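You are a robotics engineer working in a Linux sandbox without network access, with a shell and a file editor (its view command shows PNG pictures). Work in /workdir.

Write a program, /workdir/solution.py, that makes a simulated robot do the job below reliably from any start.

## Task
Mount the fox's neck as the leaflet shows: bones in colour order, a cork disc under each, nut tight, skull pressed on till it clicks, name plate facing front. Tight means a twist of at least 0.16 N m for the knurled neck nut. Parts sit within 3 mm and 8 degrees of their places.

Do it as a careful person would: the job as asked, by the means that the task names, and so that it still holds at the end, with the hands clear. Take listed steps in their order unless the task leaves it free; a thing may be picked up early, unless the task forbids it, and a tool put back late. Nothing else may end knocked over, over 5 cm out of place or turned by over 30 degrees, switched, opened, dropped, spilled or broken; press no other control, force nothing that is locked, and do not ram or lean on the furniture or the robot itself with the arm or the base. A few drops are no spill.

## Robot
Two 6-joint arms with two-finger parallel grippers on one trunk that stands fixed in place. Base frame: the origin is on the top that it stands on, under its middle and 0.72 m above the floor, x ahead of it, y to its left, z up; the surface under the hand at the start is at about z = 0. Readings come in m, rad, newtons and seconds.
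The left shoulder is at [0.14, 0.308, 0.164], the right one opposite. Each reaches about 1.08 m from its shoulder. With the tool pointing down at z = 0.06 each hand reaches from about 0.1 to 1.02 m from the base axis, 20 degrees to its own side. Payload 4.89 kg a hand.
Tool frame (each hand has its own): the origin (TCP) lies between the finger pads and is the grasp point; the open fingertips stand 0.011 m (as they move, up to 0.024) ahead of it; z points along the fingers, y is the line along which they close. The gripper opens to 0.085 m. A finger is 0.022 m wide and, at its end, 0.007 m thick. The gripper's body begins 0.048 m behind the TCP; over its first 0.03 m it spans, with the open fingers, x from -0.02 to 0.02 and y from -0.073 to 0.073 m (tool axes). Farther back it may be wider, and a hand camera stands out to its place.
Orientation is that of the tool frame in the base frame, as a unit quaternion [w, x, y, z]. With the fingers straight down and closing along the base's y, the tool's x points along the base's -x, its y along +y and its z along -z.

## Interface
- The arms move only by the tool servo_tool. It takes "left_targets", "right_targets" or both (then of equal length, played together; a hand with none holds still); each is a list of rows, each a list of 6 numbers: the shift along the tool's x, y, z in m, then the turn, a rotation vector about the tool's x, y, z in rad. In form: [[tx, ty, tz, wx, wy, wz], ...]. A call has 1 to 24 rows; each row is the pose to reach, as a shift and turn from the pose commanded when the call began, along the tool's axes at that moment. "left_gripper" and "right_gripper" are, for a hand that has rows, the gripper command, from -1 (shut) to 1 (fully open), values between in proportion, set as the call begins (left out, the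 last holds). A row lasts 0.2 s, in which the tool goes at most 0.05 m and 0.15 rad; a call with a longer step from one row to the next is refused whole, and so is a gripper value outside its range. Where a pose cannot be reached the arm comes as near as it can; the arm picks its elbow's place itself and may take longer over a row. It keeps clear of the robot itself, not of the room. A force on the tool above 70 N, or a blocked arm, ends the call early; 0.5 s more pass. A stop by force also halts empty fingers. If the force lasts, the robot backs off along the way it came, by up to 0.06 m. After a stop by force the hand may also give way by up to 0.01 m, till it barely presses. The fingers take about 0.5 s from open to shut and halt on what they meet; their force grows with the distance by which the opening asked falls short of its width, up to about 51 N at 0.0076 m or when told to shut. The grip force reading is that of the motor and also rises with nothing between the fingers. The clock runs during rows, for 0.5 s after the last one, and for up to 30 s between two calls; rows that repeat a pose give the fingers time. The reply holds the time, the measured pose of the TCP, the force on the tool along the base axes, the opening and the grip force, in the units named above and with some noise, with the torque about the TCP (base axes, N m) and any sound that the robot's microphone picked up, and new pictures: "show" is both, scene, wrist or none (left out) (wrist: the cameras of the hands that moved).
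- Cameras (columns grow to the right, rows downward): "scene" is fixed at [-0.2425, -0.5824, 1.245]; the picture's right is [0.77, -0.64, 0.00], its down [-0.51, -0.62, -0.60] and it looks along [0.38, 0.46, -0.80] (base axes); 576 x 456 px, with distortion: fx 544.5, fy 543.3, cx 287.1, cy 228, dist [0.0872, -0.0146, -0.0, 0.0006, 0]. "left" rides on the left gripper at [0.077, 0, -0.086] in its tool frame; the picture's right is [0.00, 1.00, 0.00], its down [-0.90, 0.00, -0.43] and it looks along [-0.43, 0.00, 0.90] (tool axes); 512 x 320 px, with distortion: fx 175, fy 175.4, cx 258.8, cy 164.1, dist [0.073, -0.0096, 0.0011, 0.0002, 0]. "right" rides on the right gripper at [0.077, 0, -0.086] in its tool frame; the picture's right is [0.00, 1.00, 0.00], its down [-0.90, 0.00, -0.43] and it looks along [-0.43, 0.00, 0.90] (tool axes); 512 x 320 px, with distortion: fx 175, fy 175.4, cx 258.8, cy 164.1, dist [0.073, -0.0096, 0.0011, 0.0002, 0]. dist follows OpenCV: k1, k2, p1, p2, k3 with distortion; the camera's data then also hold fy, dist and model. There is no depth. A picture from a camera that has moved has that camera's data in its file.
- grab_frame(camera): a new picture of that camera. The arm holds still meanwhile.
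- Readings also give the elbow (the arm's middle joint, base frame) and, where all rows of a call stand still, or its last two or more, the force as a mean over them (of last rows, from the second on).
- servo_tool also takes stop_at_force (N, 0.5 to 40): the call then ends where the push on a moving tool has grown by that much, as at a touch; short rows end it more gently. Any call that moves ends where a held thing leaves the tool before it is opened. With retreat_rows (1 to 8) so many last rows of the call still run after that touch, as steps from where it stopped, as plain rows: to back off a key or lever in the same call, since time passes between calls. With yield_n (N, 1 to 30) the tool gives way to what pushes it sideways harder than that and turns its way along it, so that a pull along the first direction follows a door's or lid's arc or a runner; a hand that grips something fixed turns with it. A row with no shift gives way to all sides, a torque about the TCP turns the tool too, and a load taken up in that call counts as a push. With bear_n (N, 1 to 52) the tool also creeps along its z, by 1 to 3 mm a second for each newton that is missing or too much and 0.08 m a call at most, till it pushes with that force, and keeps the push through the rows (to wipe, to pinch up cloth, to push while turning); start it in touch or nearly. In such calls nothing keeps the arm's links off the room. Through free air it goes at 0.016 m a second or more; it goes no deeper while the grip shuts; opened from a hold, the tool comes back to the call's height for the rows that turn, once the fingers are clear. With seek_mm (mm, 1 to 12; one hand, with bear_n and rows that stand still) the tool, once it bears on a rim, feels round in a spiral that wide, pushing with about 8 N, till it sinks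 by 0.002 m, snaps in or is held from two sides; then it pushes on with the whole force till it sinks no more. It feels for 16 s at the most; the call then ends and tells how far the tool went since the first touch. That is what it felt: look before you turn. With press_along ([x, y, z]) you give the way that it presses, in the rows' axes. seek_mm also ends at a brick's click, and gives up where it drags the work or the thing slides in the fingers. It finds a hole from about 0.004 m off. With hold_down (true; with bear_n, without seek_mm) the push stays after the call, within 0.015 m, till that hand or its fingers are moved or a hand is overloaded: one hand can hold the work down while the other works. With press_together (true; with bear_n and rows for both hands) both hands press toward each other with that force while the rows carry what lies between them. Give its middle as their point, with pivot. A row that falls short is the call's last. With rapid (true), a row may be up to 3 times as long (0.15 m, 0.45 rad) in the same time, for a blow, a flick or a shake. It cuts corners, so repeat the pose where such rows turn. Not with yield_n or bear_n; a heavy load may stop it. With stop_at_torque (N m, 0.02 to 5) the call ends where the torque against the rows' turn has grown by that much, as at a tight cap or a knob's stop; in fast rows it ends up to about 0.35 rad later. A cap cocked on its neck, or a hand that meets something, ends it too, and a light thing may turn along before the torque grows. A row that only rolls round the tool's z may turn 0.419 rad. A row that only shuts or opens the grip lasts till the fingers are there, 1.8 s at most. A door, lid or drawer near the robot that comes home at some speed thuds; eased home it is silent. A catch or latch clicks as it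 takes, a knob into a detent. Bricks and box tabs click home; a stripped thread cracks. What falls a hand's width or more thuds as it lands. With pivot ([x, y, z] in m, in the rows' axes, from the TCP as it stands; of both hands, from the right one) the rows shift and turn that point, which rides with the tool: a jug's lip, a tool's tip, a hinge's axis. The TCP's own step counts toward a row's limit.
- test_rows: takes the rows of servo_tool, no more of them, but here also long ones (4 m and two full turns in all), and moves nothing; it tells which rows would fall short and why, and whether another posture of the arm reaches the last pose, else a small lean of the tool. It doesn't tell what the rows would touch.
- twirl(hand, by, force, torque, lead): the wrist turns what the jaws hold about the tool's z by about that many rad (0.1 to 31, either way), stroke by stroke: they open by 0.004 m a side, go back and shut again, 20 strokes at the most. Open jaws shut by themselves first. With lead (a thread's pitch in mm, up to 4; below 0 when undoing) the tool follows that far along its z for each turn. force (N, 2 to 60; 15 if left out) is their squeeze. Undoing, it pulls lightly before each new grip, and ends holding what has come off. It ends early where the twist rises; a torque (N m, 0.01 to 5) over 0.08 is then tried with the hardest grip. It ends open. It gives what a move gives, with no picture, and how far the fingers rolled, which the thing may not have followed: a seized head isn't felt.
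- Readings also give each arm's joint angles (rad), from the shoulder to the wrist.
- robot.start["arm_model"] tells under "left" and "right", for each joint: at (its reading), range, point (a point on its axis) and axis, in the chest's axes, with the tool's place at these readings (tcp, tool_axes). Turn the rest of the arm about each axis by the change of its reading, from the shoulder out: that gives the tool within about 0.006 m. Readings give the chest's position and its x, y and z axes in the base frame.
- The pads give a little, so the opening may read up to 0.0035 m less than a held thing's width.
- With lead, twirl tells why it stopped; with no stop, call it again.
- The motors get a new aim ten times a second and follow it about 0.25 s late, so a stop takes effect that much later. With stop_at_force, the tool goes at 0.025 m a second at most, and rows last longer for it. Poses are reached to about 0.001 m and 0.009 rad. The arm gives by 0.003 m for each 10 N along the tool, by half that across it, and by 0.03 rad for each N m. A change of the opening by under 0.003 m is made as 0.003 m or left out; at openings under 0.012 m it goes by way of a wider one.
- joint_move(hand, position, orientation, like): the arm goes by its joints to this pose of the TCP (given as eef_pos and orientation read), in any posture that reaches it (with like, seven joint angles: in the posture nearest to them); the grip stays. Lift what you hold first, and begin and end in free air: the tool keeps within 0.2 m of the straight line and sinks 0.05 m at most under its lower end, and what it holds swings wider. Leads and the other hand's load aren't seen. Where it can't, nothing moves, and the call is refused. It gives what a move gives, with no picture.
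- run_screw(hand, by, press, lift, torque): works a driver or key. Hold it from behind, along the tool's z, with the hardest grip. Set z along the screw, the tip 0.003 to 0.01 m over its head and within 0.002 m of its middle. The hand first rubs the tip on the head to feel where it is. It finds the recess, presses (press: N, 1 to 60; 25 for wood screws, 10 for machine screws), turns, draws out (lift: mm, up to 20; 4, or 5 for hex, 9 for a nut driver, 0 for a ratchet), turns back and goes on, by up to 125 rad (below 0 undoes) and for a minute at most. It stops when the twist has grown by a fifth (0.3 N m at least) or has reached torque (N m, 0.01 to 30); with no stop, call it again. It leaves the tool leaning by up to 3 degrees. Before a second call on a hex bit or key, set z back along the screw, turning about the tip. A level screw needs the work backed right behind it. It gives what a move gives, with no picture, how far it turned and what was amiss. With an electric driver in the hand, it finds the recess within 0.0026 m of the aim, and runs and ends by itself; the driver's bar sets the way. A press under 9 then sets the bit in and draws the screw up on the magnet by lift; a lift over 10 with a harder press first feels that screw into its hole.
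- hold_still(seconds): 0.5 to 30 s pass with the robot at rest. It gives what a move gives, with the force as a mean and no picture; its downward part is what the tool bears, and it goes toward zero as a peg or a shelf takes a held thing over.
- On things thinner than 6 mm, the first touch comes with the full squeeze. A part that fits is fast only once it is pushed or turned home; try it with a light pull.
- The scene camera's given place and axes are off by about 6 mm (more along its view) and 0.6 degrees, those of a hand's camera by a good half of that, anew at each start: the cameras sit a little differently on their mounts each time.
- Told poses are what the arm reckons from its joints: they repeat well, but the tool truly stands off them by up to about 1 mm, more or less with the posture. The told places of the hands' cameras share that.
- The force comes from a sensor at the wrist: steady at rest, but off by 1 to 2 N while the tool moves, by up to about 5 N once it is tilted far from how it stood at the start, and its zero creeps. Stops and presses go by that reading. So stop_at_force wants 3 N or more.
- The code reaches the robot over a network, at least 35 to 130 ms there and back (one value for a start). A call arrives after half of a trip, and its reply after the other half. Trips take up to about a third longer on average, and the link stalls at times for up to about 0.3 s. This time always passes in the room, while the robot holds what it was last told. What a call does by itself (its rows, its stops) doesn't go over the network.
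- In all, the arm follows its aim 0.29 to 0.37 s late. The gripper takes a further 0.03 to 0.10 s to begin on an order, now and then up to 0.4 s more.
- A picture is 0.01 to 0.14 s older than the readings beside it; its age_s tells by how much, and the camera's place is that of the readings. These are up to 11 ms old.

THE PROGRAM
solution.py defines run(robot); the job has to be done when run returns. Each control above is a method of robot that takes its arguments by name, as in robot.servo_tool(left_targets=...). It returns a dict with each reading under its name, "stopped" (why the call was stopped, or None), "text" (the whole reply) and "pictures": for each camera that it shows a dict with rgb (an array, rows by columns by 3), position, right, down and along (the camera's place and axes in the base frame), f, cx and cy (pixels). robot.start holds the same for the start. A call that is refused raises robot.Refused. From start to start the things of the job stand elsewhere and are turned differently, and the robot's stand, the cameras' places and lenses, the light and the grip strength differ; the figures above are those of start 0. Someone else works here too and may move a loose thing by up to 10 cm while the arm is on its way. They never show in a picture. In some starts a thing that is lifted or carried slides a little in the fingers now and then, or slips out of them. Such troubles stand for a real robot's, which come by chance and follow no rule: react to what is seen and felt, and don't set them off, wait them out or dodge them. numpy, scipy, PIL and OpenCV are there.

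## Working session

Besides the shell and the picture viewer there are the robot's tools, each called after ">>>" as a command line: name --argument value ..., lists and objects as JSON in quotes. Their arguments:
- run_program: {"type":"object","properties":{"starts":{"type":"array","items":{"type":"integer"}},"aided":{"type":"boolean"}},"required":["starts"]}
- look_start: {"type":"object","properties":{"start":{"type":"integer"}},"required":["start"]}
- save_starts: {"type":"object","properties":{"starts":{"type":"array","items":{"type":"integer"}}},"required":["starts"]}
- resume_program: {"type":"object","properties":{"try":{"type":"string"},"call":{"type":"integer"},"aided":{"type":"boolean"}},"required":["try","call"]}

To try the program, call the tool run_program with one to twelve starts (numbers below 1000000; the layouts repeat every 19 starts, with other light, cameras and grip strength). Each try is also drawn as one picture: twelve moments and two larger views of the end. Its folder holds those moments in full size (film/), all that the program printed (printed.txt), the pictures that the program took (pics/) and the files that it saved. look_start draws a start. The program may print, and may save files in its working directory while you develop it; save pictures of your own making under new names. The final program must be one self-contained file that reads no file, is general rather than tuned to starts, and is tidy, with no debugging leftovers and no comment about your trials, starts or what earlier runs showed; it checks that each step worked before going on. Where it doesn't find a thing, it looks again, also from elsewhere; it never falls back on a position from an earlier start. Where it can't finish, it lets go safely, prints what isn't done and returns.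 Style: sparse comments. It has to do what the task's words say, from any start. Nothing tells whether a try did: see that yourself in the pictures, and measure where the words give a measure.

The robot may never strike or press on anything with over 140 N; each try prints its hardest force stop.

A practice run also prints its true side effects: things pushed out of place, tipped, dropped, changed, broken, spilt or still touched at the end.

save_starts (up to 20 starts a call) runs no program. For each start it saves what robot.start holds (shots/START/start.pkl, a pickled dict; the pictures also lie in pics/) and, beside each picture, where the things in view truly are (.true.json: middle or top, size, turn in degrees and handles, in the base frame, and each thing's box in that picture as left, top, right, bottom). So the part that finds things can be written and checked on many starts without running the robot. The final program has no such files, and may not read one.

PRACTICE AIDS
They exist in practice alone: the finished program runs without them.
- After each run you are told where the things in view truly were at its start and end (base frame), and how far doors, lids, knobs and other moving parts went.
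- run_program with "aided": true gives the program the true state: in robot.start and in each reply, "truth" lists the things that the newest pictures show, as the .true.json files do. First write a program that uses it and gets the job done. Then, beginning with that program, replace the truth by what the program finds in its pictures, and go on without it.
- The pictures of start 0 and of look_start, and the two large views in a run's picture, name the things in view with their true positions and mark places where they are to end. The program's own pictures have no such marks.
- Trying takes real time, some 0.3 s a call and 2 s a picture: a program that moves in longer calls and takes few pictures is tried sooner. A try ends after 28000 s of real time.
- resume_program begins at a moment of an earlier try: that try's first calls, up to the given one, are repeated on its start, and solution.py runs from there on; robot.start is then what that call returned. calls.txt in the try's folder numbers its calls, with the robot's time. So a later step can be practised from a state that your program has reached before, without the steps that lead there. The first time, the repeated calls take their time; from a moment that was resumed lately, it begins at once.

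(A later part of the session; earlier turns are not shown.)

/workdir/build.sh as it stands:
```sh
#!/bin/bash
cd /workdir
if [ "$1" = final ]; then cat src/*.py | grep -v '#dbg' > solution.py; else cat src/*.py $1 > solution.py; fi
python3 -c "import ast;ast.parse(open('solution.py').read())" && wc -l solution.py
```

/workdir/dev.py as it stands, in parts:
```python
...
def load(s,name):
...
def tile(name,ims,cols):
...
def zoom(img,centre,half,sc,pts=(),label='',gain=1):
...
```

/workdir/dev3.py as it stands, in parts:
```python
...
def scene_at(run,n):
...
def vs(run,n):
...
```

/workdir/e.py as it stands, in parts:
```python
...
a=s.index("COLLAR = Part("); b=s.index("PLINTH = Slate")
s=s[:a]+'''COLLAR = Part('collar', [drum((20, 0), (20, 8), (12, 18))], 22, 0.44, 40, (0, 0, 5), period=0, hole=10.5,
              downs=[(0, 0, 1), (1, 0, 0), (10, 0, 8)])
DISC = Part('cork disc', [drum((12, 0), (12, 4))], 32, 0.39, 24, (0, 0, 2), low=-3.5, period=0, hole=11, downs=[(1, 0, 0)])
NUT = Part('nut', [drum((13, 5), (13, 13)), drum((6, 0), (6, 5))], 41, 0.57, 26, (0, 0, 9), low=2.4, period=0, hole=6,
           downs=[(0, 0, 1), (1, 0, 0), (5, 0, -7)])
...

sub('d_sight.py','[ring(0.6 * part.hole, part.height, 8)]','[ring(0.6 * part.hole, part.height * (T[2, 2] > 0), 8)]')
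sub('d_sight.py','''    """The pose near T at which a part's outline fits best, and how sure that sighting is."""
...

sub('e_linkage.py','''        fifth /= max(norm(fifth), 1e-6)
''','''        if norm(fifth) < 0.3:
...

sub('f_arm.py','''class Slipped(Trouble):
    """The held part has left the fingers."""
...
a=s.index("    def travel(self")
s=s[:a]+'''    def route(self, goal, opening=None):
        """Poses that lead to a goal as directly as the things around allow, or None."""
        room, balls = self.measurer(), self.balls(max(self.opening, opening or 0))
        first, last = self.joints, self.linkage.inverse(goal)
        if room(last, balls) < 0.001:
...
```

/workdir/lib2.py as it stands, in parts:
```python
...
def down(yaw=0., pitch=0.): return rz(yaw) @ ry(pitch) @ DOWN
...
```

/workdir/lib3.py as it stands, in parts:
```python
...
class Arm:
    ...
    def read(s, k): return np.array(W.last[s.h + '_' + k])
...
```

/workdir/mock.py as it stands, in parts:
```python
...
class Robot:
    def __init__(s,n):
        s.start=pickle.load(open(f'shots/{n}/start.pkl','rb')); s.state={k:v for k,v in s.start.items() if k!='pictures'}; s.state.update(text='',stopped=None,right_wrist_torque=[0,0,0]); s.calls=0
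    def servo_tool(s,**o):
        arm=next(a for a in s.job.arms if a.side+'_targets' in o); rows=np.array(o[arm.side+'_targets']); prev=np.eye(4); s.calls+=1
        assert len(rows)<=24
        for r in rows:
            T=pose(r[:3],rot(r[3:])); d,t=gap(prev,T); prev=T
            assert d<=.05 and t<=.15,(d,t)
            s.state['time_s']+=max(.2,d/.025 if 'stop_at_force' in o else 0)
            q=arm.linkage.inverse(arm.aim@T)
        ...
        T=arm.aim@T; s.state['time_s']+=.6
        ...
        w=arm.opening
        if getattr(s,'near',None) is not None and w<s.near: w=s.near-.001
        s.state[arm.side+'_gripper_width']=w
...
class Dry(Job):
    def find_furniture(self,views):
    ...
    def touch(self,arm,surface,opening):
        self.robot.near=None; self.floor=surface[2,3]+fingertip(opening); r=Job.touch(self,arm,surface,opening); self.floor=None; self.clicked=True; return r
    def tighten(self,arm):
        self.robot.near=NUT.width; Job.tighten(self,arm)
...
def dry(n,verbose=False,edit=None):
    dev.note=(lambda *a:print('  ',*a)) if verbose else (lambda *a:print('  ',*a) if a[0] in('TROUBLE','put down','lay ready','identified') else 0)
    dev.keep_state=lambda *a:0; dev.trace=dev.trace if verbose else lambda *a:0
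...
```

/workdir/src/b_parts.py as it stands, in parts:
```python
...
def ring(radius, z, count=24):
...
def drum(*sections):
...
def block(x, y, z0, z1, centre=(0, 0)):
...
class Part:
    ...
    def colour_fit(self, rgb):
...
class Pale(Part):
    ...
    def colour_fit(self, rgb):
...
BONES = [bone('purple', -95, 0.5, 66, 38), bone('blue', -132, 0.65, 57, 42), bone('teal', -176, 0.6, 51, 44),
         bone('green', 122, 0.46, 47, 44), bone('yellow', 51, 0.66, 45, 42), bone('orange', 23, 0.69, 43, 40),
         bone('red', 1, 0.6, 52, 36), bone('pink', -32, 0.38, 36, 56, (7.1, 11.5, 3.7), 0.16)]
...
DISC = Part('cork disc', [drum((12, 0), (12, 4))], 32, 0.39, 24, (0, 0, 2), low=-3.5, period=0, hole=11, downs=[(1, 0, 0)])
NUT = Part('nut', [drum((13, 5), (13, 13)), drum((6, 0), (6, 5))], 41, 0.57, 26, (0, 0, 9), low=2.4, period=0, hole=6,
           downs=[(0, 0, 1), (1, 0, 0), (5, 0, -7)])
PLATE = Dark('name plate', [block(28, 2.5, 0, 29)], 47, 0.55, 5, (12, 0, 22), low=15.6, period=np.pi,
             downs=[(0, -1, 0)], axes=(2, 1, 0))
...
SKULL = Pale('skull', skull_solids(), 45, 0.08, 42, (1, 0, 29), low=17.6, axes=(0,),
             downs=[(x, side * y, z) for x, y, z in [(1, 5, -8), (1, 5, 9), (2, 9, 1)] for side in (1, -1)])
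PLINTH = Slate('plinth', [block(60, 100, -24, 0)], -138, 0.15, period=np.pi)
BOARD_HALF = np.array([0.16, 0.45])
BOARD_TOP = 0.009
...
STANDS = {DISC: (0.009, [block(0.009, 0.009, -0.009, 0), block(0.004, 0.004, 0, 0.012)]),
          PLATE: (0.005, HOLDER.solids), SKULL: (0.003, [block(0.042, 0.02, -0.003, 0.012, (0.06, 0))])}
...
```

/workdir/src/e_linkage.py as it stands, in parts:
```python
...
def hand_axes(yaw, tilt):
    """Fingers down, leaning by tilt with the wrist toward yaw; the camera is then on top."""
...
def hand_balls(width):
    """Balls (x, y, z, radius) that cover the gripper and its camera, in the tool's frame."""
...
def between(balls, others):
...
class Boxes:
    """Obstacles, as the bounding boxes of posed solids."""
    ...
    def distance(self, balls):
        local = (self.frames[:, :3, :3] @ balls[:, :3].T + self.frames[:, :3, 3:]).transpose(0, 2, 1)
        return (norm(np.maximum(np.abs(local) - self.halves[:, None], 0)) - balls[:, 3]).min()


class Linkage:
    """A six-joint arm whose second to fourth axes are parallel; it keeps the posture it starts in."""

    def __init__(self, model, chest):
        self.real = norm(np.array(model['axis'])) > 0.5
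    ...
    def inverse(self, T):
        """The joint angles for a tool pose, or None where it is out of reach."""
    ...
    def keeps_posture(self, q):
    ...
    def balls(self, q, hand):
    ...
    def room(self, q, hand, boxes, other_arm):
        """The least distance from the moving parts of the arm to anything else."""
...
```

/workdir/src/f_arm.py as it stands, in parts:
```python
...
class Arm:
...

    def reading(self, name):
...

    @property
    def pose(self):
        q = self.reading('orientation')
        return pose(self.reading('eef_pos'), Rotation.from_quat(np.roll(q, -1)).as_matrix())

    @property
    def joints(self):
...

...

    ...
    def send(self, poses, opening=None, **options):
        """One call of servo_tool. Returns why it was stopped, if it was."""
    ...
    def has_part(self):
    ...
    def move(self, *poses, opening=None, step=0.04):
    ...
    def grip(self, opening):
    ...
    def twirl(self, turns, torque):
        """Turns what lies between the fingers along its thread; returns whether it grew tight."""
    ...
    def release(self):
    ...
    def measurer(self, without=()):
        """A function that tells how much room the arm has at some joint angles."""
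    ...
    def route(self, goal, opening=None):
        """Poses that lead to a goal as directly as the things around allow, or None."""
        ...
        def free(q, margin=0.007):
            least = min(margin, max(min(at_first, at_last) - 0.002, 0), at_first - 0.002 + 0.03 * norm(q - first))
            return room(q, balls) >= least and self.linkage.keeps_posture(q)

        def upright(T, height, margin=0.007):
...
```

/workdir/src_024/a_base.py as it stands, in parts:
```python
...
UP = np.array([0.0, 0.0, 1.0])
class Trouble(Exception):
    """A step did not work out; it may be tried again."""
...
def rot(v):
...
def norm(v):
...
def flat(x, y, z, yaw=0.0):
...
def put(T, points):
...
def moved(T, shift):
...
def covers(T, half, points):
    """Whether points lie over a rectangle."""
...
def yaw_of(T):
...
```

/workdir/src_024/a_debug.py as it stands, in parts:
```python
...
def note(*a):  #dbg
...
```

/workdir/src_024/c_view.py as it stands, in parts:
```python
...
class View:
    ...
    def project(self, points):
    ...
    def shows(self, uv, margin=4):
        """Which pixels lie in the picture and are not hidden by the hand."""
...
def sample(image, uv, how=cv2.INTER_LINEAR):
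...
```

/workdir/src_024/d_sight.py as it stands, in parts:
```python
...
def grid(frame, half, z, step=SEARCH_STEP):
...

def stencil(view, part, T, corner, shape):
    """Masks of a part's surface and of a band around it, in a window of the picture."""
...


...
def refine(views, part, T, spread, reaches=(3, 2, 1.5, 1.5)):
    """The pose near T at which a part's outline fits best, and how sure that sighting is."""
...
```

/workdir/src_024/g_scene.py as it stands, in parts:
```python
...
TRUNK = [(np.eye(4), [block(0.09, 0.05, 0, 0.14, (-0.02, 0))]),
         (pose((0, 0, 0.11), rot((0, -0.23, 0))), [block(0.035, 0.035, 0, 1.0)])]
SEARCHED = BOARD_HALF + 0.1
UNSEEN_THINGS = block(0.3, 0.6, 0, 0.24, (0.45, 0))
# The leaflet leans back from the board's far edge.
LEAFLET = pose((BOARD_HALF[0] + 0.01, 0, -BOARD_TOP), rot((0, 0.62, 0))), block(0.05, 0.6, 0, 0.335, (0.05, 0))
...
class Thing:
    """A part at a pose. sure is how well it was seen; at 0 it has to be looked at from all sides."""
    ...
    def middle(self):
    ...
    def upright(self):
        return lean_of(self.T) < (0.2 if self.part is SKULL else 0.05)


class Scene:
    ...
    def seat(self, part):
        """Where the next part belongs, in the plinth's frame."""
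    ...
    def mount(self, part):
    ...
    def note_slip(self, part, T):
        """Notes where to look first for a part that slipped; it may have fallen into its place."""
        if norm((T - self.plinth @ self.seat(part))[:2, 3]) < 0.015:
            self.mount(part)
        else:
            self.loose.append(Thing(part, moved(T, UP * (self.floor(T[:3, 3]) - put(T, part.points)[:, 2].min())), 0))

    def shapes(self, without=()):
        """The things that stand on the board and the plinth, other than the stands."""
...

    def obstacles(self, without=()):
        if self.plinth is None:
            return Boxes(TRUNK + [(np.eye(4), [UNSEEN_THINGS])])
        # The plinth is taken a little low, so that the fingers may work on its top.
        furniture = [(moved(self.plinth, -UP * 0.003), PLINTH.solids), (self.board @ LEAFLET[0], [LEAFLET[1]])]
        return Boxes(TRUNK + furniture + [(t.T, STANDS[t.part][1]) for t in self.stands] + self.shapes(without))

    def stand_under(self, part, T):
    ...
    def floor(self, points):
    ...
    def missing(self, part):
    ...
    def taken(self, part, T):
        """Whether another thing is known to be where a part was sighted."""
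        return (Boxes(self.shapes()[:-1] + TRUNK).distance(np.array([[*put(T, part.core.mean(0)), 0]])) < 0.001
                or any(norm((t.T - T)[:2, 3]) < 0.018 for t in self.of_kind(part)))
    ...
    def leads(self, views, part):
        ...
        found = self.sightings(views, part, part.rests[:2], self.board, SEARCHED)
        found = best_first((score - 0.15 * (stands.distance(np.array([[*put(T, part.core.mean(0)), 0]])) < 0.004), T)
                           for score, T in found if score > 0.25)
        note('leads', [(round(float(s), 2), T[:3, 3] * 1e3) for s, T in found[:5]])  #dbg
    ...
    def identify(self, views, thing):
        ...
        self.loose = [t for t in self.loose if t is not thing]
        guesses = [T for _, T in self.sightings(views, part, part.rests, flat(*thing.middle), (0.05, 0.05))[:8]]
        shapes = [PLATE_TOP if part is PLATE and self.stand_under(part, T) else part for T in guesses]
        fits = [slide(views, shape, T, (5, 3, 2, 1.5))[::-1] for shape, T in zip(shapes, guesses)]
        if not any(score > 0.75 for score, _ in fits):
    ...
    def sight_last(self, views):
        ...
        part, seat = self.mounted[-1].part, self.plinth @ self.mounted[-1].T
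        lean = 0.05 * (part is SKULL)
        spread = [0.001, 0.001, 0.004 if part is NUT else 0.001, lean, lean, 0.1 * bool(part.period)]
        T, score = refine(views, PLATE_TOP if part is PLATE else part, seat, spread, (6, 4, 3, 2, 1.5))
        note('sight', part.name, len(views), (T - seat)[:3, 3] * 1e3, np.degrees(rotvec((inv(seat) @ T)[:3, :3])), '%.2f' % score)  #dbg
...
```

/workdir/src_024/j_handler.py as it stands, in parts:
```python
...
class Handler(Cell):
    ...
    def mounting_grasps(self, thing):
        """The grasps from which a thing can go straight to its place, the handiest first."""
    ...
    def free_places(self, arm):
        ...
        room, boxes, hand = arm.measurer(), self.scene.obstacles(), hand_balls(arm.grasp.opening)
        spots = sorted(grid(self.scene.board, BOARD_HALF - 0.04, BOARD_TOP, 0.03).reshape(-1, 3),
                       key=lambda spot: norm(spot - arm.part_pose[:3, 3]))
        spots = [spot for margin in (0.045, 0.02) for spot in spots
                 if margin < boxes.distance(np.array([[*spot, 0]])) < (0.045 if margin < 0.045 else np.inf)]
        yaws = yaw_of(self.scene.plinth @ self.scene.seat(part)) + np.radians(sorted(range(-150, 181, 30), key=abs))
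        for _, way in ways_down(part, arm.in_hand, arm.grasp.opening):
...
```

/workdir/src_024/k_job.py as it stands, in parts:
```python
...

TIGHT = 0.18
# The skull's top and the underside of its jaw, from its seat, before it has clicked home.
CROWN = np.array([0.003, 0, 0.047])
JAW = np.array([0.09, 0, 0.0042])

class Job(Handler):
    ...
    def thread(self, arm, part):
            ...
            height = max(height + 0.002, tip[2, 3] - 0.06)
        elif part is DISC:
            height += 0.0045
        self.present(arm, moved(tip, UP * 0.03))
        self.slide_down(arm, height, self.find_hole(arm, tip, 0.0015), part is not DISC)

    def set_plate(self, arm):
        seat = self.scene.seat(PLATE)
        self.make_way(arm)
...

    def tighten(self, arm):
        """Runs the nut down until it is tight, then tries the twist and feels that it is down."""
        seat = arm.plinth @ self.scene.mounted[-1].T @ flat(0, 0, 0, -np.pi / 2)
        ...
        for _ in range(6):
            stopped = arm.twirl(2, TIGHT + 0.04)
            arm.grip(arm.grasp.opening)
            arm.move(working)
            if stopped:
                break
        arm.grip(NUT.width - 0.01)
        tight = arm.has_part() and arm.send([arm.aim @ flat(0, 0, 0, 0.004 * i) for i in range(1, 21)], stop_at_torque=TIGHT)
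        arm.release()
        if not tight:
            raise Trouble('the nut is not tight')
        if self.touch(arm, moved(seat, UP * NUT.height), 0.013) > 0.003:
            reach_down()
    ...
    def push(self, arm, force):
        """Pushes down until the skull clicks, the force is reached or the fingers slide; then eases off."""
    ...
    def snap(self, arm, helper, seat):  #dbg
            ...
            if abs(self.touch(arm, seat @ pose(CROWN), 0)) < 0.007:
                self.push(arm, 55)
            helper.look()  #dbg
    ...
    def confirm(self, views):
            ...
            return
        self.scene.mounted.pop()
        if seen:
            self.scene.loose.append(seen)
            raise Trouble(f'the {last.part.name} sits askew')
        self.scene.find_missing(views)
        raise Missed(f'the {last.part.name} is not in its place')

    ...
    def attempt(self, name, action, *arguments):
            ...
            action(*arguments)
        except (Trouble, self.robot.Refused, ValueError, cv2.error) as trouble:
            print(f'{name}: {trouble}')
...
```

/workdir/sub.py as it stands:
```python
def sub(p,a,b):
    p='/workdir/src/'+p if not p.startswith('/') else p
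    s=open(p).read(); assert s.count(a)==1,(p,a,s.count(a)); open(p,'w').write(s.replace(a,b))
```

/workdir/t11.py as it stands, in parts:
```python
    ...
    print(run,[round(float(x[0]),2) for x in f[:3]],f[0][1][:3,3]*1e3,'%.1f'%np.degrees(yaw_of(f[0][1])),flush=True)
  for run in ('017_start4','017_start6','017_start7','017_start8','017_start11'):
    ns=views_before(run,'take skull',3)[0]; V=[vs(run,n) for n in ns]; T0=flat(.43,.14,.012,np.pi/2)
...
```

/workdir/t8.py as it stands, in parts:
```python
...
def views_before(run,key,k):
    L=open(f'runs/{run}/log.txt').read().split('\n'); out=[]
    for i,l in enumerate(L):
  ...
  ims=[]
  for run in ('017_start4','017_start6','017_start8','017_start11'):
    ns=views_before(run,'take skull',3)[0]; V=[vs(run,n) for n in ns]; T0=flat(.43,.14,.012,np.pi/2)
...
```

```bash
cd /workdir && python3 - <<'E'
from sub import sub
sub('f_arm.py','''            least = min(margin, max(min(at_first, at_last) - 0.002, 0), at_first - 0.002 + 0.03 * norm(q - first))
            return room(q, balls) >= least and self.linkage.keeps_posture(q)
''','''            away = norm(q - first)
            least = min(margin, max(min(at_first, at_last) - 0.002, 0), at_first - 0.002 + 0.03 * away)
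            return room(q, balls) >= least and (away < 0.15 or self.linkage.keeps_posture(q))
''')
sub('f_arm.py','''    @property
    def part_pose(self):''','''    @property
    def twist(self):
        return self.reading('wrist_torque')[2]

    @property
    def part_pose(self):''')
# scene
sub('g_scene.py','''(0.2 if self.part is SKULL else 0.05)''','''(0.3 if self.part is SKULL else 0.05)''')
sub('g_scene.py','''        if norm((T - self.plinth @ self.seat(part))[:2, 3]) < 0.015:
            self.mount(part)
        else:
            self.loose.append(Thing(part, moved(T, UP * (self.floor(T[:3, 3]) - put(T, part.points)[:, 2].min())), 0))
''','''        seat = self.plinth @ self.seat(part)
        if norm((T - seat)[:2, 3]) > 0.015:
            self.loose.append(Thing(part, moved(T, UP * (self.floor(T[:3, 3]) - put(T, part.points)[:, 2].min())), 0))
        elif part is SKULL:
            self.loose.append(Thing(part, seat @ pose(R=rot((0, 0.15, 0))), 0))
        else:
            self.mount(part)
''')
sub('g_scene.py','''        furniture = [(moved(self.plinth, -UP * 0.003), PLINTH.solids), (self.board @ LEAFLET[0], [LEAFLET[1]])]
        return Boxes(TRUNK + furniture + [(t.T, STANDS[t.part][1]) for t in self.stands] + self.shapes(without))
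''','''        plinth = moved(self.plinth, -UP * 0.003), PLINTH.solids
        overlooked = [(t.T, t.part.solids) for t in self.misses if self.missing(t.part)]
        return Boxes(self.fixtures() + [plinth] + [(t.T, STANDS[t.part][1]) for t in self.stands]
                     + self.shapes(without) + overlooked)
''')
sub('g_scene.py','''    def obstacles(self, without=()):''','''    def fixtures(self):
        return TRUNK + [(self.board @ LEAFLET[0], [LEAFLET[1]])]

    def obstacles(self, without=()):''')
sub('g_scene.py','''        return (Boxes(self.shapes()[:-1] + TRUNK).distance(np.array([[*put(T, part.core.mean(0)), 0]])) < 0.001''',
'''        return (Boxes(self.shapes()[:-1] + self.fixtures()).reach(Thing(part, T).middle) < 0.001''')
sub('g_scene.py','''(stands.distance(np.array([[*put(T, part.core.mean(0)), 0]])) < 0.004), T)
                           for score, T in found if score > 0.25)''','''(stands.reach(Thing(part, T).middle) < 0.004), T)
                           for score, T in found if score > 0.25 and covers(self.board, SEARCHED, T[:3, 3]))''')
sub('j_handler.py','''margin < boxes.distance(np.array([[*spot, 0]])) <''','''margin < boxes.reach(spot) <''')
sub('e_linkage.py','''- balls[:, 3]).min()


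class Linkage''','''- balls[:, 3]).min()

    def reach(self, point):
        return self.distance(np.array([[*point, 0]]))


class Linkage''')
sub('g_scene.py','''(0.05, 0.05))[:8]]
''','''(0.05, 0.05))[:8]]
        guesses += [thing.T] * bool(thing.middle[2] > 0.08)
''')
sub('g_scene.py','''        lean = 0.05 * (part is SKULL)
        spread = [0.001, 0.001, 0.004 if part is NUT else 0.001, lean, lean, 0.1 * bool(part.period)]
''','''        spread = [0.001, 0.001, 0.004 if part is NUT else 0.001, 0, 0, 0.1 * bool(part.period)]
''')
# job
sub('k_job.py','JAW = np.array([0.09, 0, 0.0042])','JAW = np.array([0.09, 0, 0.0045])')
sub('k_job.py','TIGHT = 0.18\n','TIGHT = 0.18\nFIRM = 60\n')
s=open('src/k_job.py').read().replace('self.push(arm, 55)','self.push(arm, FIRM)'); open('src/k_job.py','w').write(s)
sub('k_job.py','''            stopped = arm.twirl(2, TIGHT + 0.04)
            arm.grip(arm.grasp.opening)
            arm.move(working)
            if stopped:
                break
        arm.grip(NUT.width - 0.01)
        tight = arm.has_part() and arm.send([arm.aim @ flat(0, 0, 0, 0.004 * i) for i in range(1, 21)], stop_at_torque=TIGHT)
        arm.release()
        if not tight:
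            raise Trouble('the nut is not tight')
''','''            stopped = arm.twirl(2, TIGHT + 0.04)
            arm.grip(arm.grasp.opening)
            if stopped and self.bears_twist(arm):
                break
            arm.move(working)
        else:
            raise Trouble('the nut is not tight')
        arm.release()
''')
sub('k_job.py','''    def tighten(self, arm):
        """Runs the nut down until it is tight, then tries the twist and feels that it is down."""''','''    def bears_twist(self, arm):
        """Whether the nut between the fingers resists a slow turn with the twist that is asked for."""
        unloaded = arm.twist
        arm.grip(NUT.width - 0.01)
        note('twist %.3f %.3f' % (unloaded, arm.twist))  #dbg
        rows = [arm.aim @ flat(0, 0, 0, 0.005 * i) for i in range(1, 25)]
        tight = arm.has_part() and (arm.send(rows, stop_at_torque=max(TIGHT + unloaded - arm.twist, 0.02))
                                    or arm.twist - unloaded > TIGHT)
        note('twist %.3f' % arm.twist)  #dbg
        arm.grip(arm.grasp.opening)
        return bool(tight)

    def tighten(self, arm):
        """Runs the nut down until it is tight, and feels that it is down."""''')
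sub('k_job.py','''        self.scene.mounted.pop()
        if seen:
            self.scene.loose.append(seen)
            raise Trouble(f'the {last.part.name} sits askew')
''','''        self.scene.mounted.pop()
        if seen:
            self.scene.loose.append(seen)
            raise Trouble(f'the {last.part.name} sits askew')
        self.scene.misses.append(seat)
''')
sub('k_job.py','''        except (Trouble, self.robot.Refused, ValueError, cv2.error) as trouble:''','''        except Exception as trouble:''')
sub('j_handler.py','''        spots = sorted(grid(self.scene.board, BOARD_HALF - 0.04, BOARD_TOP, 0.03).reshape(-1, 3),
                       key=lambda spot: norm(spot - arm.part_pose[:3, 3]))
        spots = [spot for margin in (0.045, 0.02) for spot in spots
                 if margin < boxes.reach(spot) < (0.045 if margin < 0.045 else np.inf)]
''','''        spots = [spot for spot in grid(self.scene.board, BOARD_HALF - 0.04, BOARD_TOP, 0.03).reshape(-1, 3)
                 if boxes.reach(spot) > 0.02]
        spots.sort(key=lambda spot: 0.1 * norm(spot - arm.part_pose[:3, 3]) - min(boxes.reach(spot), 0.08))
''')
E
grep -h 'sight ' runs/017_start{7,11}/log.txt | awk '{print $2,$3,$NF}' | tr '\n' ';'; echo; grep -h 'seated' runs/017_start{7,11}/log.txt | sed -e 's/seated //' -e 's/  */ /g' | tr '\n' ';'; echo; grep -h 'in hand' runs/017_start{7,11}/log.txt | awk '{print $3,$NF}' | tr '\n' ';'
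```

```text
collar 1 0.77;name plate 0.41;cork disc 0.48;purple bone 0.54;cork disc 0.40;blue bone 0.63;cork disc 0.41;teal bone 0.65;cork disc 0.51;green bone 0.63;cork disc 0.57;yellow bone 0.66;cork disc 0.51;orange bone 0.72;cork disc 0.26;red bone 0.65;cork disc 0.51;pink bone 0.82;nut 1 0.63;nut 3 0.45;skull 1 0.40;skull 3 0.27;skull 3 0.20;collar 1 0.82;name plate 0.41;cork disc 0.34;purple bone 0.59;cork disc 0.37;blue bone 0.63;cork disc 0.43;teal bone 0.68;cork disc 0.48;green bone 0.68;cork disc 0.35;yellow bone 0.67;cork disc 0.44;orange bone 0.73;cork disc 0.18;cork disc 0.32;red bone 0.68;cork disc 0.41;pink bone 0.82;nut 1 0.70;nut 3 0.49;nut 3 0.47;skull 1 0.54;skull 3 0.25;skull 3 0.24;
collar [-0.4 -0.6 0.4];name plate [-0. 0.4 -0. ];cork disc [ 0.1 -0.4 5.1];purple bone [-0.3 0. -0.4];cork disc [ 0.1 -0.5 4.7];blue bone [-0.4 0.6 -0.4];cork disc [-0.9 -0.5 4.4];teal bone [-0.2 -0.2 -1. ];cork disc [ 0. -0.3 5.2];green bone [ 0.2 -0.2 -1.3];cork disc [-0.1 0.1 4.4];yellow bone [ 0.1 0.1 -1.1];cork disc [-0. -0.2 4.6];orange bone [-0.6 -0.1 -1.3];cork disc [ 0.2 -0.1 4.6];red bone [ 0.3 -0.4 -1.8];cork disc [ 0.5 -0.2 4.6];pink bone [ 0.1 -0.3 -2.1];nut [-1.7 0.5 5.8];skull [ 0.6 -0.3 3.2];collar [ 0.6 -0.3 -0.1];name plate [-0. 0.3 -0. ];cork disc [ 0.2 -0.2 4.8];purple bone [-0. -0.3 -0.8];cork disc [ 0.2 -0.4 4.5];blue bone [ 0.1 0. -0.7];cork disc [-0.6 0.1 4.5];teal bone [ 0.4 -0.4 -1.6];cork disc [-0.2 -0.5 4.8];green bone [ 0.3 -0.6 -1.7];cork disc [ 0.1 -0.4 4.2];yellow bone [ 0.3 -0.6 -0.6];cork disc [ 0.4 -0.2 4.5];orange bone [-0.4 0.1 -0.8];cork disc [0.3 0.3 4.9];red bone [ 0.5 -0.5 -1.6];cork disc [0.9 0.5 4.6];pink bone [ 0.1 -0.3 -1.1];nut [-1.2 0.8 5.8];skull [0.4 0.2 2. ];
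collar 0.87;name 0.85;cork 0.88;purple 0.77;cork 0.77;blue 0.72;cork 0.71;teal 0.73;cork 0.78;green 0.76;cork 0.64;yellow 0.79;cork 0.60;orange 0.78;cork 0.53;red 0.80;cork 0.59;pink 0.82;nut 0.59;skull 0.47;collar 0.83;name 0.90;cork 0.68;purple 0.75;cork 0.70;blue 0.74;cork 0.77;teal 0.75;cork 0.71;green 0.80;cork 0.70;yellow 0.86;cork 0.65;orange 0.82;cork 0.52;red 0.81;cork 0.57;pink 0.83;nut 0.60;skull 0.51;
```

```bash
cd /workdir && cat > t12.py <<'E'
from t8 import *
def ringcol(v,T):
    pts=put(T,np.r_[ring(.0075,.004,24),ring(.009,.004,24),ring(.0105,.004,24)]); uv=v.project(pts); ok=v.shows(uv)
    return np.median(sample(v.rgb,uv[None])[0][ok],0)
ims=[]
for run in ('017_start7','017_start11','017_start10'):
    L=open(f'runs/{run}/log.txt').read().split('\n'); n=0; out=[]
    for l in L:
        if l.startswith('   view'): n=int(l[-3:])
        if l.startswith('sight') and ' 1 [' in l and not any(k in l for k in ('nut','skull','pink')):
            v=vs(run,n); s=scene_at(run,n); pos='cork' in l
            if not pos: s.mount(DISC)
            T=s.plinth@s.mounted[-1].T; c=ringcol(v,T); below=[t.part for t in s.mounted if t.part not in (PLATE,DISC)][-1]
            sc=refine([v],DISC,T,[.001,.001,.001,0,0,0],(6,4,3,2,1.5))[1]
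            out.append('%s%s %.2f/%.2f (%.2f)'%('+' if pos else '-',below.name[:3],DISC.colour_fit(c),below.colour_fit(c),sc))
            if run=='017_start11' and below.name[:3] in ('col','yel','ora','red'): ims.append(zoom(v.rgb,v.project(T[:3,3]),32,3,label=out[-1],gain=1.6))
    print(run,'; '.join(out))
tile('c',ims,8)
E
python3 t12.py
```

```text
017_start7 -col 0.31/0.80 (0.00); +col 0.98/0.85 (0.48); -pur 0.00/0.99 (0.00); +pur 0.99/0.00 (0.40); -blu 0.00/1.00 (0.00); +blu 0.99/0.00 (0.41); -tea 0.00/1.00 (0.00); +tea 0.99/0.00 (0.51); -gre 0.00/1.00 (0.00); +gre 0.96/0.00 (0.57); -yel 0.07/1.00 (0.00); +yel 0.90/0.10 (0.51); -ora 0.17/1.00 (0.09); +ora 0.97/0.39 (0.26); -red 0.01/1.00 (0.00); +red 0.98/0.10 (0.51)
017_start11 -col 0.44/0.75 (0.00); +col 0.94/0.77 (0.34); -pur 0.00/0.99 (0.00); +pur 0.97/0.00 (0.37); -blu 0.00/1.00 (0.00); +blu 1.00/0.00 (0.43); -tea 0.00/1.00 (0.00); +tea 1.00/0.00 (0.48); -gre 0.00/1.00 (0.00); +gre 0.66/0.00 (0.35); -yel 0.06/1.00 (0.00); +yel 0.91/0.10 (0.44); -ora 0.10/1.00 (0.08); +ora 0.93/0.39 (0.18); -red 0.01/1.00 (0.00); +red 0.99/0.10 (0.41)
017_start10 
```

View /workdir/v/c.png

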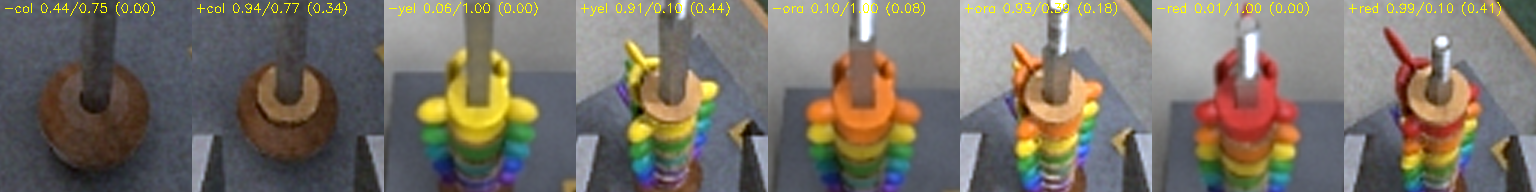

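```bash
cd /workdir && python3 - <<'E'
from sub import sub
sub('g_scene.py','''        spread = [0.001, 0.001, 0.004 if part is NUT''','''        if part is DISC:
            under = next(t.part for t in self.mounted[-2::-1] if t.part is not PLATE)
            colour = colour_at(views, put(seat, drum((0.0075, DISC.height), (0.0105, DISC.height))))
            note('cork %.2f %.2f' % (DISC.colour_fit(colour), under.colour_fit(colour)))  #dbg
            if DISC.colour_fit(colour) > max(under.colour_fit(colour), 0.5):
                return Thing(part, seat)
        spread = [0.001, 0.001, 0.004 if part is NUT''')
sub('d_sight.py','''def stencil(view''','''def colour_at(views, points):
    pixels = [sample(v.rgb, v.project(points)[None])[0][v.shows(v.project(points))] for v in views]
    return np.median(np.concatenate([np.ones((1, 3)), *pixels]), 0) + 1e-4


def stencil(view''')
s=open('mock.py').read()
s=s.replace("right_wrist_torque=[0,0,0])","right_wrist_torque=[0,0,0],left_grip_force=50)")
s=s.replace("    def tighten(self,arm):","    def push(self,arm,force):\n        self.clicked=force>30\n    def tighten(self,arm):")
s=s.replace("self.floor=None; self.clicked=True; return r","self.floor=None; return r")
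s=s.replace("if getattr(s,'near',None) is not None and w<s.near: w=s.near-.001","if getattr(s,'near',None) is not None and w<s.near and arm.grasp and abs(arm.grasp.width-s.near)<1e-6: w=s.near-.001")
s=s.replace("'identified') else 0","'identified','detour','SHORT') else 0")
open('mock.py','w').write(s)
E
./build.sh; ls shots | tr '\n' ' '; (python3 mock.py 0 1 2 3 4 5 6 7 8 9 > /tmp/m1 2>&1 &  python3 mock.py 10 11 12 13 14 15 16 17 18 > /tmp/m2 2>&1; wait); cat /tmp/m1 /tmp/m2 | grep -v '^Done' | cut -c1-150 | head -70
```

```text
1969 solution.py
0 1 10 11 12 13 14 15 16 17 18 2 3 4 5 6 7 8 9    detour 2 [437.19  80.   335.38]
   detour 3 [341.72 150.91 218.08]
   detour 3 [ 350. -360.  300.]
0 time 822 calls 351 cpu 11 mounted 20
   detour 2 [437.19  80.   335.38]
   detour 3 [341.72 150.91 218.08]
   detour 3 [ 350. -360.  300.]
1 time 821 calls 351 cpu 11 mounted 20
   detour 2 [437.19  80.   335.38]
   detour 3 [341.72 150.91 218.08]
   detour 3 [ 350. -360.  300.]
2 time 821 calls 351 cpu 11 mounted 20
   detour None [437.19  80.   335.38]
   detour None [437.19 250.   285.38]
   detour 3 [341.72 150.91 218.08]
   detour 3 [ 350. -360.  300.]
3 time 824 calls 351 cpu 13 mounted 20
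   detour 2 [437.19  80.   335.38]
   lay ready purple bone right of 14 width 37.3
   put down purple bone [ 420. -412.    9.] yaw -90 lean 0
   identified 3 views, lean 0
   lay ready yellow bone right of 18 width 41.3
   put down yellow bone [ 360. -292.    9.] yaw -90 lean 0
   identified 3 views, lean 0
   detour 3 [341.72 150.91 218.08]
   detour 3 [ 350. -360.  300.]
4 time 903 calls 384 cpu 12 mounted 20
   detour None [437.19  80.   335.38]
   detour None [437.19 250.   285.38]
   detour 3 [341.72 150.91 218.08]
   detour 3 [ 350. -360.  300.]
5 time 824 calls 351 cpu 13 mounted 20
   detour 2 [437.19  80.   335.38]
   detour 3 [341.72 150.91 218.08]
   detour 3 [ 350. -360.  300.]
6 time 827 calls 353 cpu 11 mounted 20
   detour 2 [437.19  80.   335.38]
   detour 3 [341.72 150.91 218.08]
   detour 3 [ 350. -360.  300.]
7 time 822 calls 351 cpu 11 mounted 20
   detour 2 [437.19  80.   335.38]
   detour 3 [341.72 150.91 218.08]
   detour 3 [ 350. -360.  300.]
8 time 828 calls 353 cpu 11 mounted 20
   detour None [437.19  80.   335.38]
   detour None [437.19 250.   285.38]
   detour 3 [341.72 150.91 218.08]
   detour 3 [ 350. -360.  300.]
9 time 814 calls 349 cpu 12 mounted 20
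   detour 2 [437.19  80.   335.38]
   detour 3 [341.72 150.91 218.08]
   detour 3 [ 350. -360.  300.]
10 time 823 calls 351 cpu 11 mounted 20
   detour 2 [437.19  80.   335.38]
   lay ready yellow bone right of 20 width 41.3
   put down yellow bone [ 360. -292.    9.] yaw -90 lean 0
   identified 3 views, lean 0
   detour 3 [341.72 150.91 218.08]
   detour 3 [ 350. -360.  300.]
11 time 866 calls 369 cpu 12 mounted 20
   detour None [437.19  80.   335.38]
   detour None [437.19 250.   285.38]
   detour 3 [341.72 150.91 218.08]
   detour 3 [ 350. -360.  300.]
12 time 815 calls 349 cpu 13 mounted 20
   detour 2 [437.19  80.   335.38]
   lay ready yellow bone right of 11 width 41.3
   put down yellow bone [ 360. -292.    9.] yaw -90 lean 0
   identified 3 views, lean 0
   detour 3 [341.72 150.91 218.08]
```

```bash
cd /workdir && cat > t13.py <<'E'
from dev import *
import re
class C: pass
rows=[]
for run in sorted(glob.glob('runs/016_start*')+['runs/017_start7','runs/017_start11']):
    n=int(run.split('start')[1]); c=C(); c.reply=pickle.load(open(f'shots/{n}/start.pkl','rb'))
    for f in sorted(glob.glob(run+'/v*.pkl'))[4:]:
        d=pickle.load(open(f,'rb')); h=d['hand']; l=d['last']; a=Arm(c,h)
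        T=pose(l[h+'_eef_pos'],Rotation.from_quat(np.roll(l[h+'_orientation'],-1)).as_matrix())
        if d['part'] or not .07<T[2,3]<.095 or T[2,2]<-.9: continue
        for dz in (0,.06):
            q=a.linkage.inverse(moved(T,-UP*dz))
            if q is None: continue
            L=a.linkage.balls(q,hand_balls(.05)); own=np.concatenate(L[:2])
            rows.append((1e3*between(L[3],own),1e3*between(L[4],own),1e3*between(L[5],own),q[2],1e3*between(L[5],L[2]),n,*(T[:2,3]*1e3),dz))
rows=np.array(rows)
for k in range(3): print(rows[np.argsort(rows[:,k])[:5]])
E
python3 t13.py; cat > t14.py <<'E'
from dev import *
class C: pass
for n in (0,3,5,9):
    c=C(); c.reply=pickle.load(open(f'shots/{n}/start.pkl','rb')); c.scene=Scene(); c.arms=[Arm(c,'left'),Arm(c,'right')]; a=c.arms[0]
    L=a.linkage.balls(a.joints,a.balls()); own=np.concatenate(L[:2])
    print(n,a.pose[:3,3],[round(1e3*between(L[k],own)) for k in (3,4,5)],a.measurer()(a.joints,a.balls())*1e3,[round(1e3*c.scene.obstacles().distance(l)) for l in L])
E
python3 t14.py
```

```text
[[  22.31   71.35  146.12    2.78  112.29   14.    449.5  -316.7     0.06]
 [  42.14   91.56  155.45    2.73  112.29   14.    449.5  -316.7     0.  ]
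 [  49.56   92.68   49.23    2.71   16.45   11.    215.1  -367.6     0.06]
 [  50.79   93.84   50.08    2.7    16.58   15.    215.3  -366.1     0.06]
 [  50.81   94.02   51.07    2.7    17.05    7.    216.3  -366.      0.06]]
[[  22.31   71.35  146.12    2.78  112.29   14.    449.5  -316.7     0.06]
 [  42.14   91.56  155.45    2.73  112.29   14.    449.5  -316.7     0.  ]
 [  49.56   92.68   49.23    2.71   16.45   11.    215.1  -367.6     0.06]
 [  50.79   93.84   50.08    2.7    16.58   15.    215.3  -366.1     0.06]
 [  51.08   93.98   49.25    2.7    16.98   14.    214.4  -366.8     0.06]]
[[  49.56   92.68   49.23    2.71   16.45   11.    215.1  -367.6     0.06]
 [  79.48  113.28   49.23    2.62   16.45   11.    215.1  -367.6     0.  ]
 [  80.75  114.29   49.25    2.62   16.98   14.    214.4  -366.8     0.  ]
 [  51.08   93.98   49.25    2.7    16.98   14.    214.4  -366.8     0.06]
 [  81.49  114.9    49.64    2.62   17.27   13.    214.5  -366.4     0.  ]]
0 [0.44 0.53 0.34] [262, 310, 292] -50.06742962804645 [20, -50, 242, 282, 282, 85]
3 [0.31 0.79 0.29] [262, 311, 313] -60.0 [20, -60, 266, 254, 272, 140]
5 [0.39 0.58 0.3 ] [247, 292, 269] -60.0 [20, -60, 205, 249, 249, 52]
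9 [0.31 0.79 0.28] [257, 306, 308] -60.0 [20, -60, 253, 237, 255, 130]
```

```bash
cd /workdir && python3 - <<'E'
from sub import sub
sub('g_scene.py','UNSEEN_THINGS = block(0.3, 0.6, 0, 0.24, (0.45, 0))','UNSEEN_THINGS = [block(0.2, 0.6, 0, 0.24, (0.56, 0)), block(0.3, 0.09, 0, 0.24, (0.45, 0))]')
sub('g_scene.py','[(np.eye(4), [UNSEEN_THINGS])]','[(np.eye(4), UNSEEN_THINGS)]')
E
cat > t15.py <<'E'
from mock import *
import mock
class C: pass
for n in (4,11,13):
    R=Robot(n); J=Dry(R); J.n=n; J.edit=None; J.find_furniture(0); a=J.right
    for t in J.scene.loose:
        if t.part in BONES:
            g=J.mounting_grasps(t)[0]; out=[]
            for rise,w in ((0,g.opening),(.06,.085)):
                q=a.linkage.inverse(moved(t.T@g.T,UP*rise))
                if q is None: out.append(None); continue
                L=a.linkage.balls(q,hand_balls(w)); own=np.concatenate(L[:2]); b=J.scene.obstacles([t])
                out.append([round(1e3*x) for x in (between(L[3],own),between(L[5],own),between(L[5],L[2]),b.distance(L[5]),b.distance(np.concatenate(L[3:5]))-.018,b.distance(L[2])-.03)])
            if None in out or min(min(o[0]-27,o[1]-27,*o[2:]) for o in out)<4: print(n,t.part.name,t.T[:2,3]*1e3,'%.0f'%np.degrees(yaw_of(t.T)),out)
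E
python3 t15.py; cat /tmp/m2 | grep -v detour | grep -e 'lay ready' -e time -e TROUBLE | cut -c1-60 | tr '\n' ';'
```

```text
4 purple bone [ 372.94 -395.69] 12 [None, None]
4 yellow bone [ 353.31 -281.92] 14 [None, None]
11 yellow bone [ 368.09 -311.71] 157 [[229, 216, 90, 11, -4, 112], [238, 210, 90, 54, 30, 147]]
13 yellow bone [ 361.13 -309.91] -10 [None, None]
10 time 823 calls 351 cpu 11 mounted 20;   lay ready yellow bone right of 20 width 41.3;11 time 866 calls 369 cpu 12 mounted 20;12 time 815 calls 349 cpu 13 mounted 20;   lay ready yellow bone right of 11 width 41.3;13 time 862 calls 367 cpu 11 mounted 20;   lay ready teal bone right of 20 width 43.3;14 time 872 calls 370 cpu 11 mounted 20;   lay ready yellow bone right of 16 width 41.3;15 time 868 calls 370 cpu 11 mounted 20;16 time 821 calls 351 cpu 10 mounted 20;17 time 821 calls 351 cpu 11 mounted 20;18 time 822 calls 351 cpu 11 mounted 20;
```

```bash
cd /workdir && grep -h -e 'found yellow' -e 'take yellow' -e 'lay ready' -e 'put down' runs/017_start11/log.txt runs/017_start7/log.txt runs/016_start{4,11,13,14,15}/log.txt | cut -c1-130; python3 mock.py 3 5 | cut -c1-100
```

```text
found yellow bone [ 365.  -311.3    9. ] yaw 158 lean 0 sure 0.90
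lay ready yellow bone right of 21 width 41.3
take yellow bone [ 368.4 -312.4    9. ] [  0.    0.  157.1] yaw 2.74 tilt 0.00
put down yellow bone [ 360. -320.    9.] yaw -91 lean 0
found yellow bone [ 360.5 -321.1    9. ] yaw -92 lean 0 sure 0.76
take yellow bone [ 360.5 -321.7    9. ] [  0.    0.  -90.7] yaw 1.56 tilt 0.87
found yellow bone [ 364.4 -290.4    9. ] yaw -86 lean 0 sure 0.81
take yellow bone [ 368.  -290.4    9. ] [  0.    0.  -90.5] yaw 1.56 tilt 0.87
found yellow bone [ 356.  -281.9    9. ] 13 0.89
put down purple bone [ 380. -402.    9.]
take yellow bone [ 354.1 -283.     9. ] [ 0.   0.  13.7] turn 0.00 tilt 0.00
put down yellow bone [ 360. -282.    9.]
take yellow bone [ 360.1 -282.2    9. ] [  0.    0.  -90.4] turn 0.00 tilt 0.87
found yellow bone [ 365.  -311.2    9. ] 158 0.91
take yellow bone [ 367.  -311.9    9. ] [  0.    0.  157.1] turn 0.00 tilt 0.87
found yellow bone [ 361.7 -306.5    9. ] -11 0.90
take yellow bone [ 360.1 -310.     9. ] [ 0.   0.  -9.8] turn 3.14 tilt 0.00
put down yellow bone [ 360. -302.    9.]
take yellow bone [ 359.8 -303.1    9. ] [  0.    0.  -90.2] turn 0.00 tilt 0.87
found yellow bone [ 364.4 -310.7    9. ] 106 0.86
found yellow bone [ 293.2 -290.7    9. ] 132 0.91
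take yellow bone [ 293.4 -290.6    9. ] [  0.    0.  132.2] turn 0.00 tilt 0.87
found yellow bone [ 377.5 -294.3    9. ] 166 0.90
take yellow bone [ 381.4 -292.8    9. ] [  0.    0.  164.9] turn 0.00 tilt 0.00
put down yellow bone [ 380. -302.    9.]
take yellow bone [ 380.6 -302.1    9. ] [  0.    0.  -90.4] turn 0.00 tilt 0.87
   detour 3 [341.72 150.91 218.08]
Done.
   detour 3 [ 350. -360.  300.]
3 time 832 calls 354 cpu 10 mounted 20
   detour 3 [341.72 150.91 218.08]
Done.
   detour 3 [ 350. -360.  300.]
5 time 831 calls 353 cpu 11 mounted 20
```

```bash
cd /workdir && cat > t16.py <<'E'
from mock import *
import mock
p0=Job.prop_snout
def prop(self,arm):
    room=arm.measurer(); 
    for yaw in (-2.0,-2.1,-1.9):
      shelf = arm.plinth @ self.scene.seat(SKULL) @ pose(JAW, hand_axes(yaw, 1.47)) @ pose((-0.011, 0, -0.008)); below=moved(shelf,-UP*.011)
      print(yaw,[round(1e3*room(arm.linkage.inverse(below@pose((0,0,-d))),hand_balls(0))) for d in (0,.02,.037,.06,.08,.1,.13,.16)], np.round(arm.linkage.inverse(below),2))
    r=arm.route(below@pose((0,0,-.037)),0); print(np.array([[*T[:3,3]*1e3,1e3*room(arm.linkage.inverse(T),hand_balls(.036))] for T in r]).round().astype(int)[::2].tolist())
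    return p0(self,arm)
Job.prop_snout=prop
dry(0)
E
python3 t16.py | cut -c1-600
```

```text
-2.0 [4, 10, 11, 2, -12, -25, -46, -66] [0.6  0.71 1.24 0.58 0.55 0.17]
-2.1 [2, 10, 10, 14, 1, -12, -31, -51] [0.59 0.65 1.35 0.66 0.47 0.2 ]
-1.9 [5, 11, 9, -7, -22, -36, -57, -74] [0.63 0.78 1.13 0.51 0.62 0.14]
   detour 3 [343.41 155.17 218.08]
[[350, -360, 300, 24], [376, -294, 291, 49], [397, -227, 280, 68], [414, -158, 267, 81], [426, -89, 252, 87], [435, -20, 236, 63], [441, 49, 217, 23], [419, 66, 216, 14], [382, 101, 218, 9], [354, 137, 219, 8], [343, 155, 218, 9]]
   detour 3 [341.72 150.91 218.08]
Done.
   detour 3 [ 350. -360.  300.]
0 time 822 calls 351 cpu 11 mounted 20
```

```bash
cd /workdir && ./build.sh && cp -r src src_025
```

```text
1969 solution.py
```

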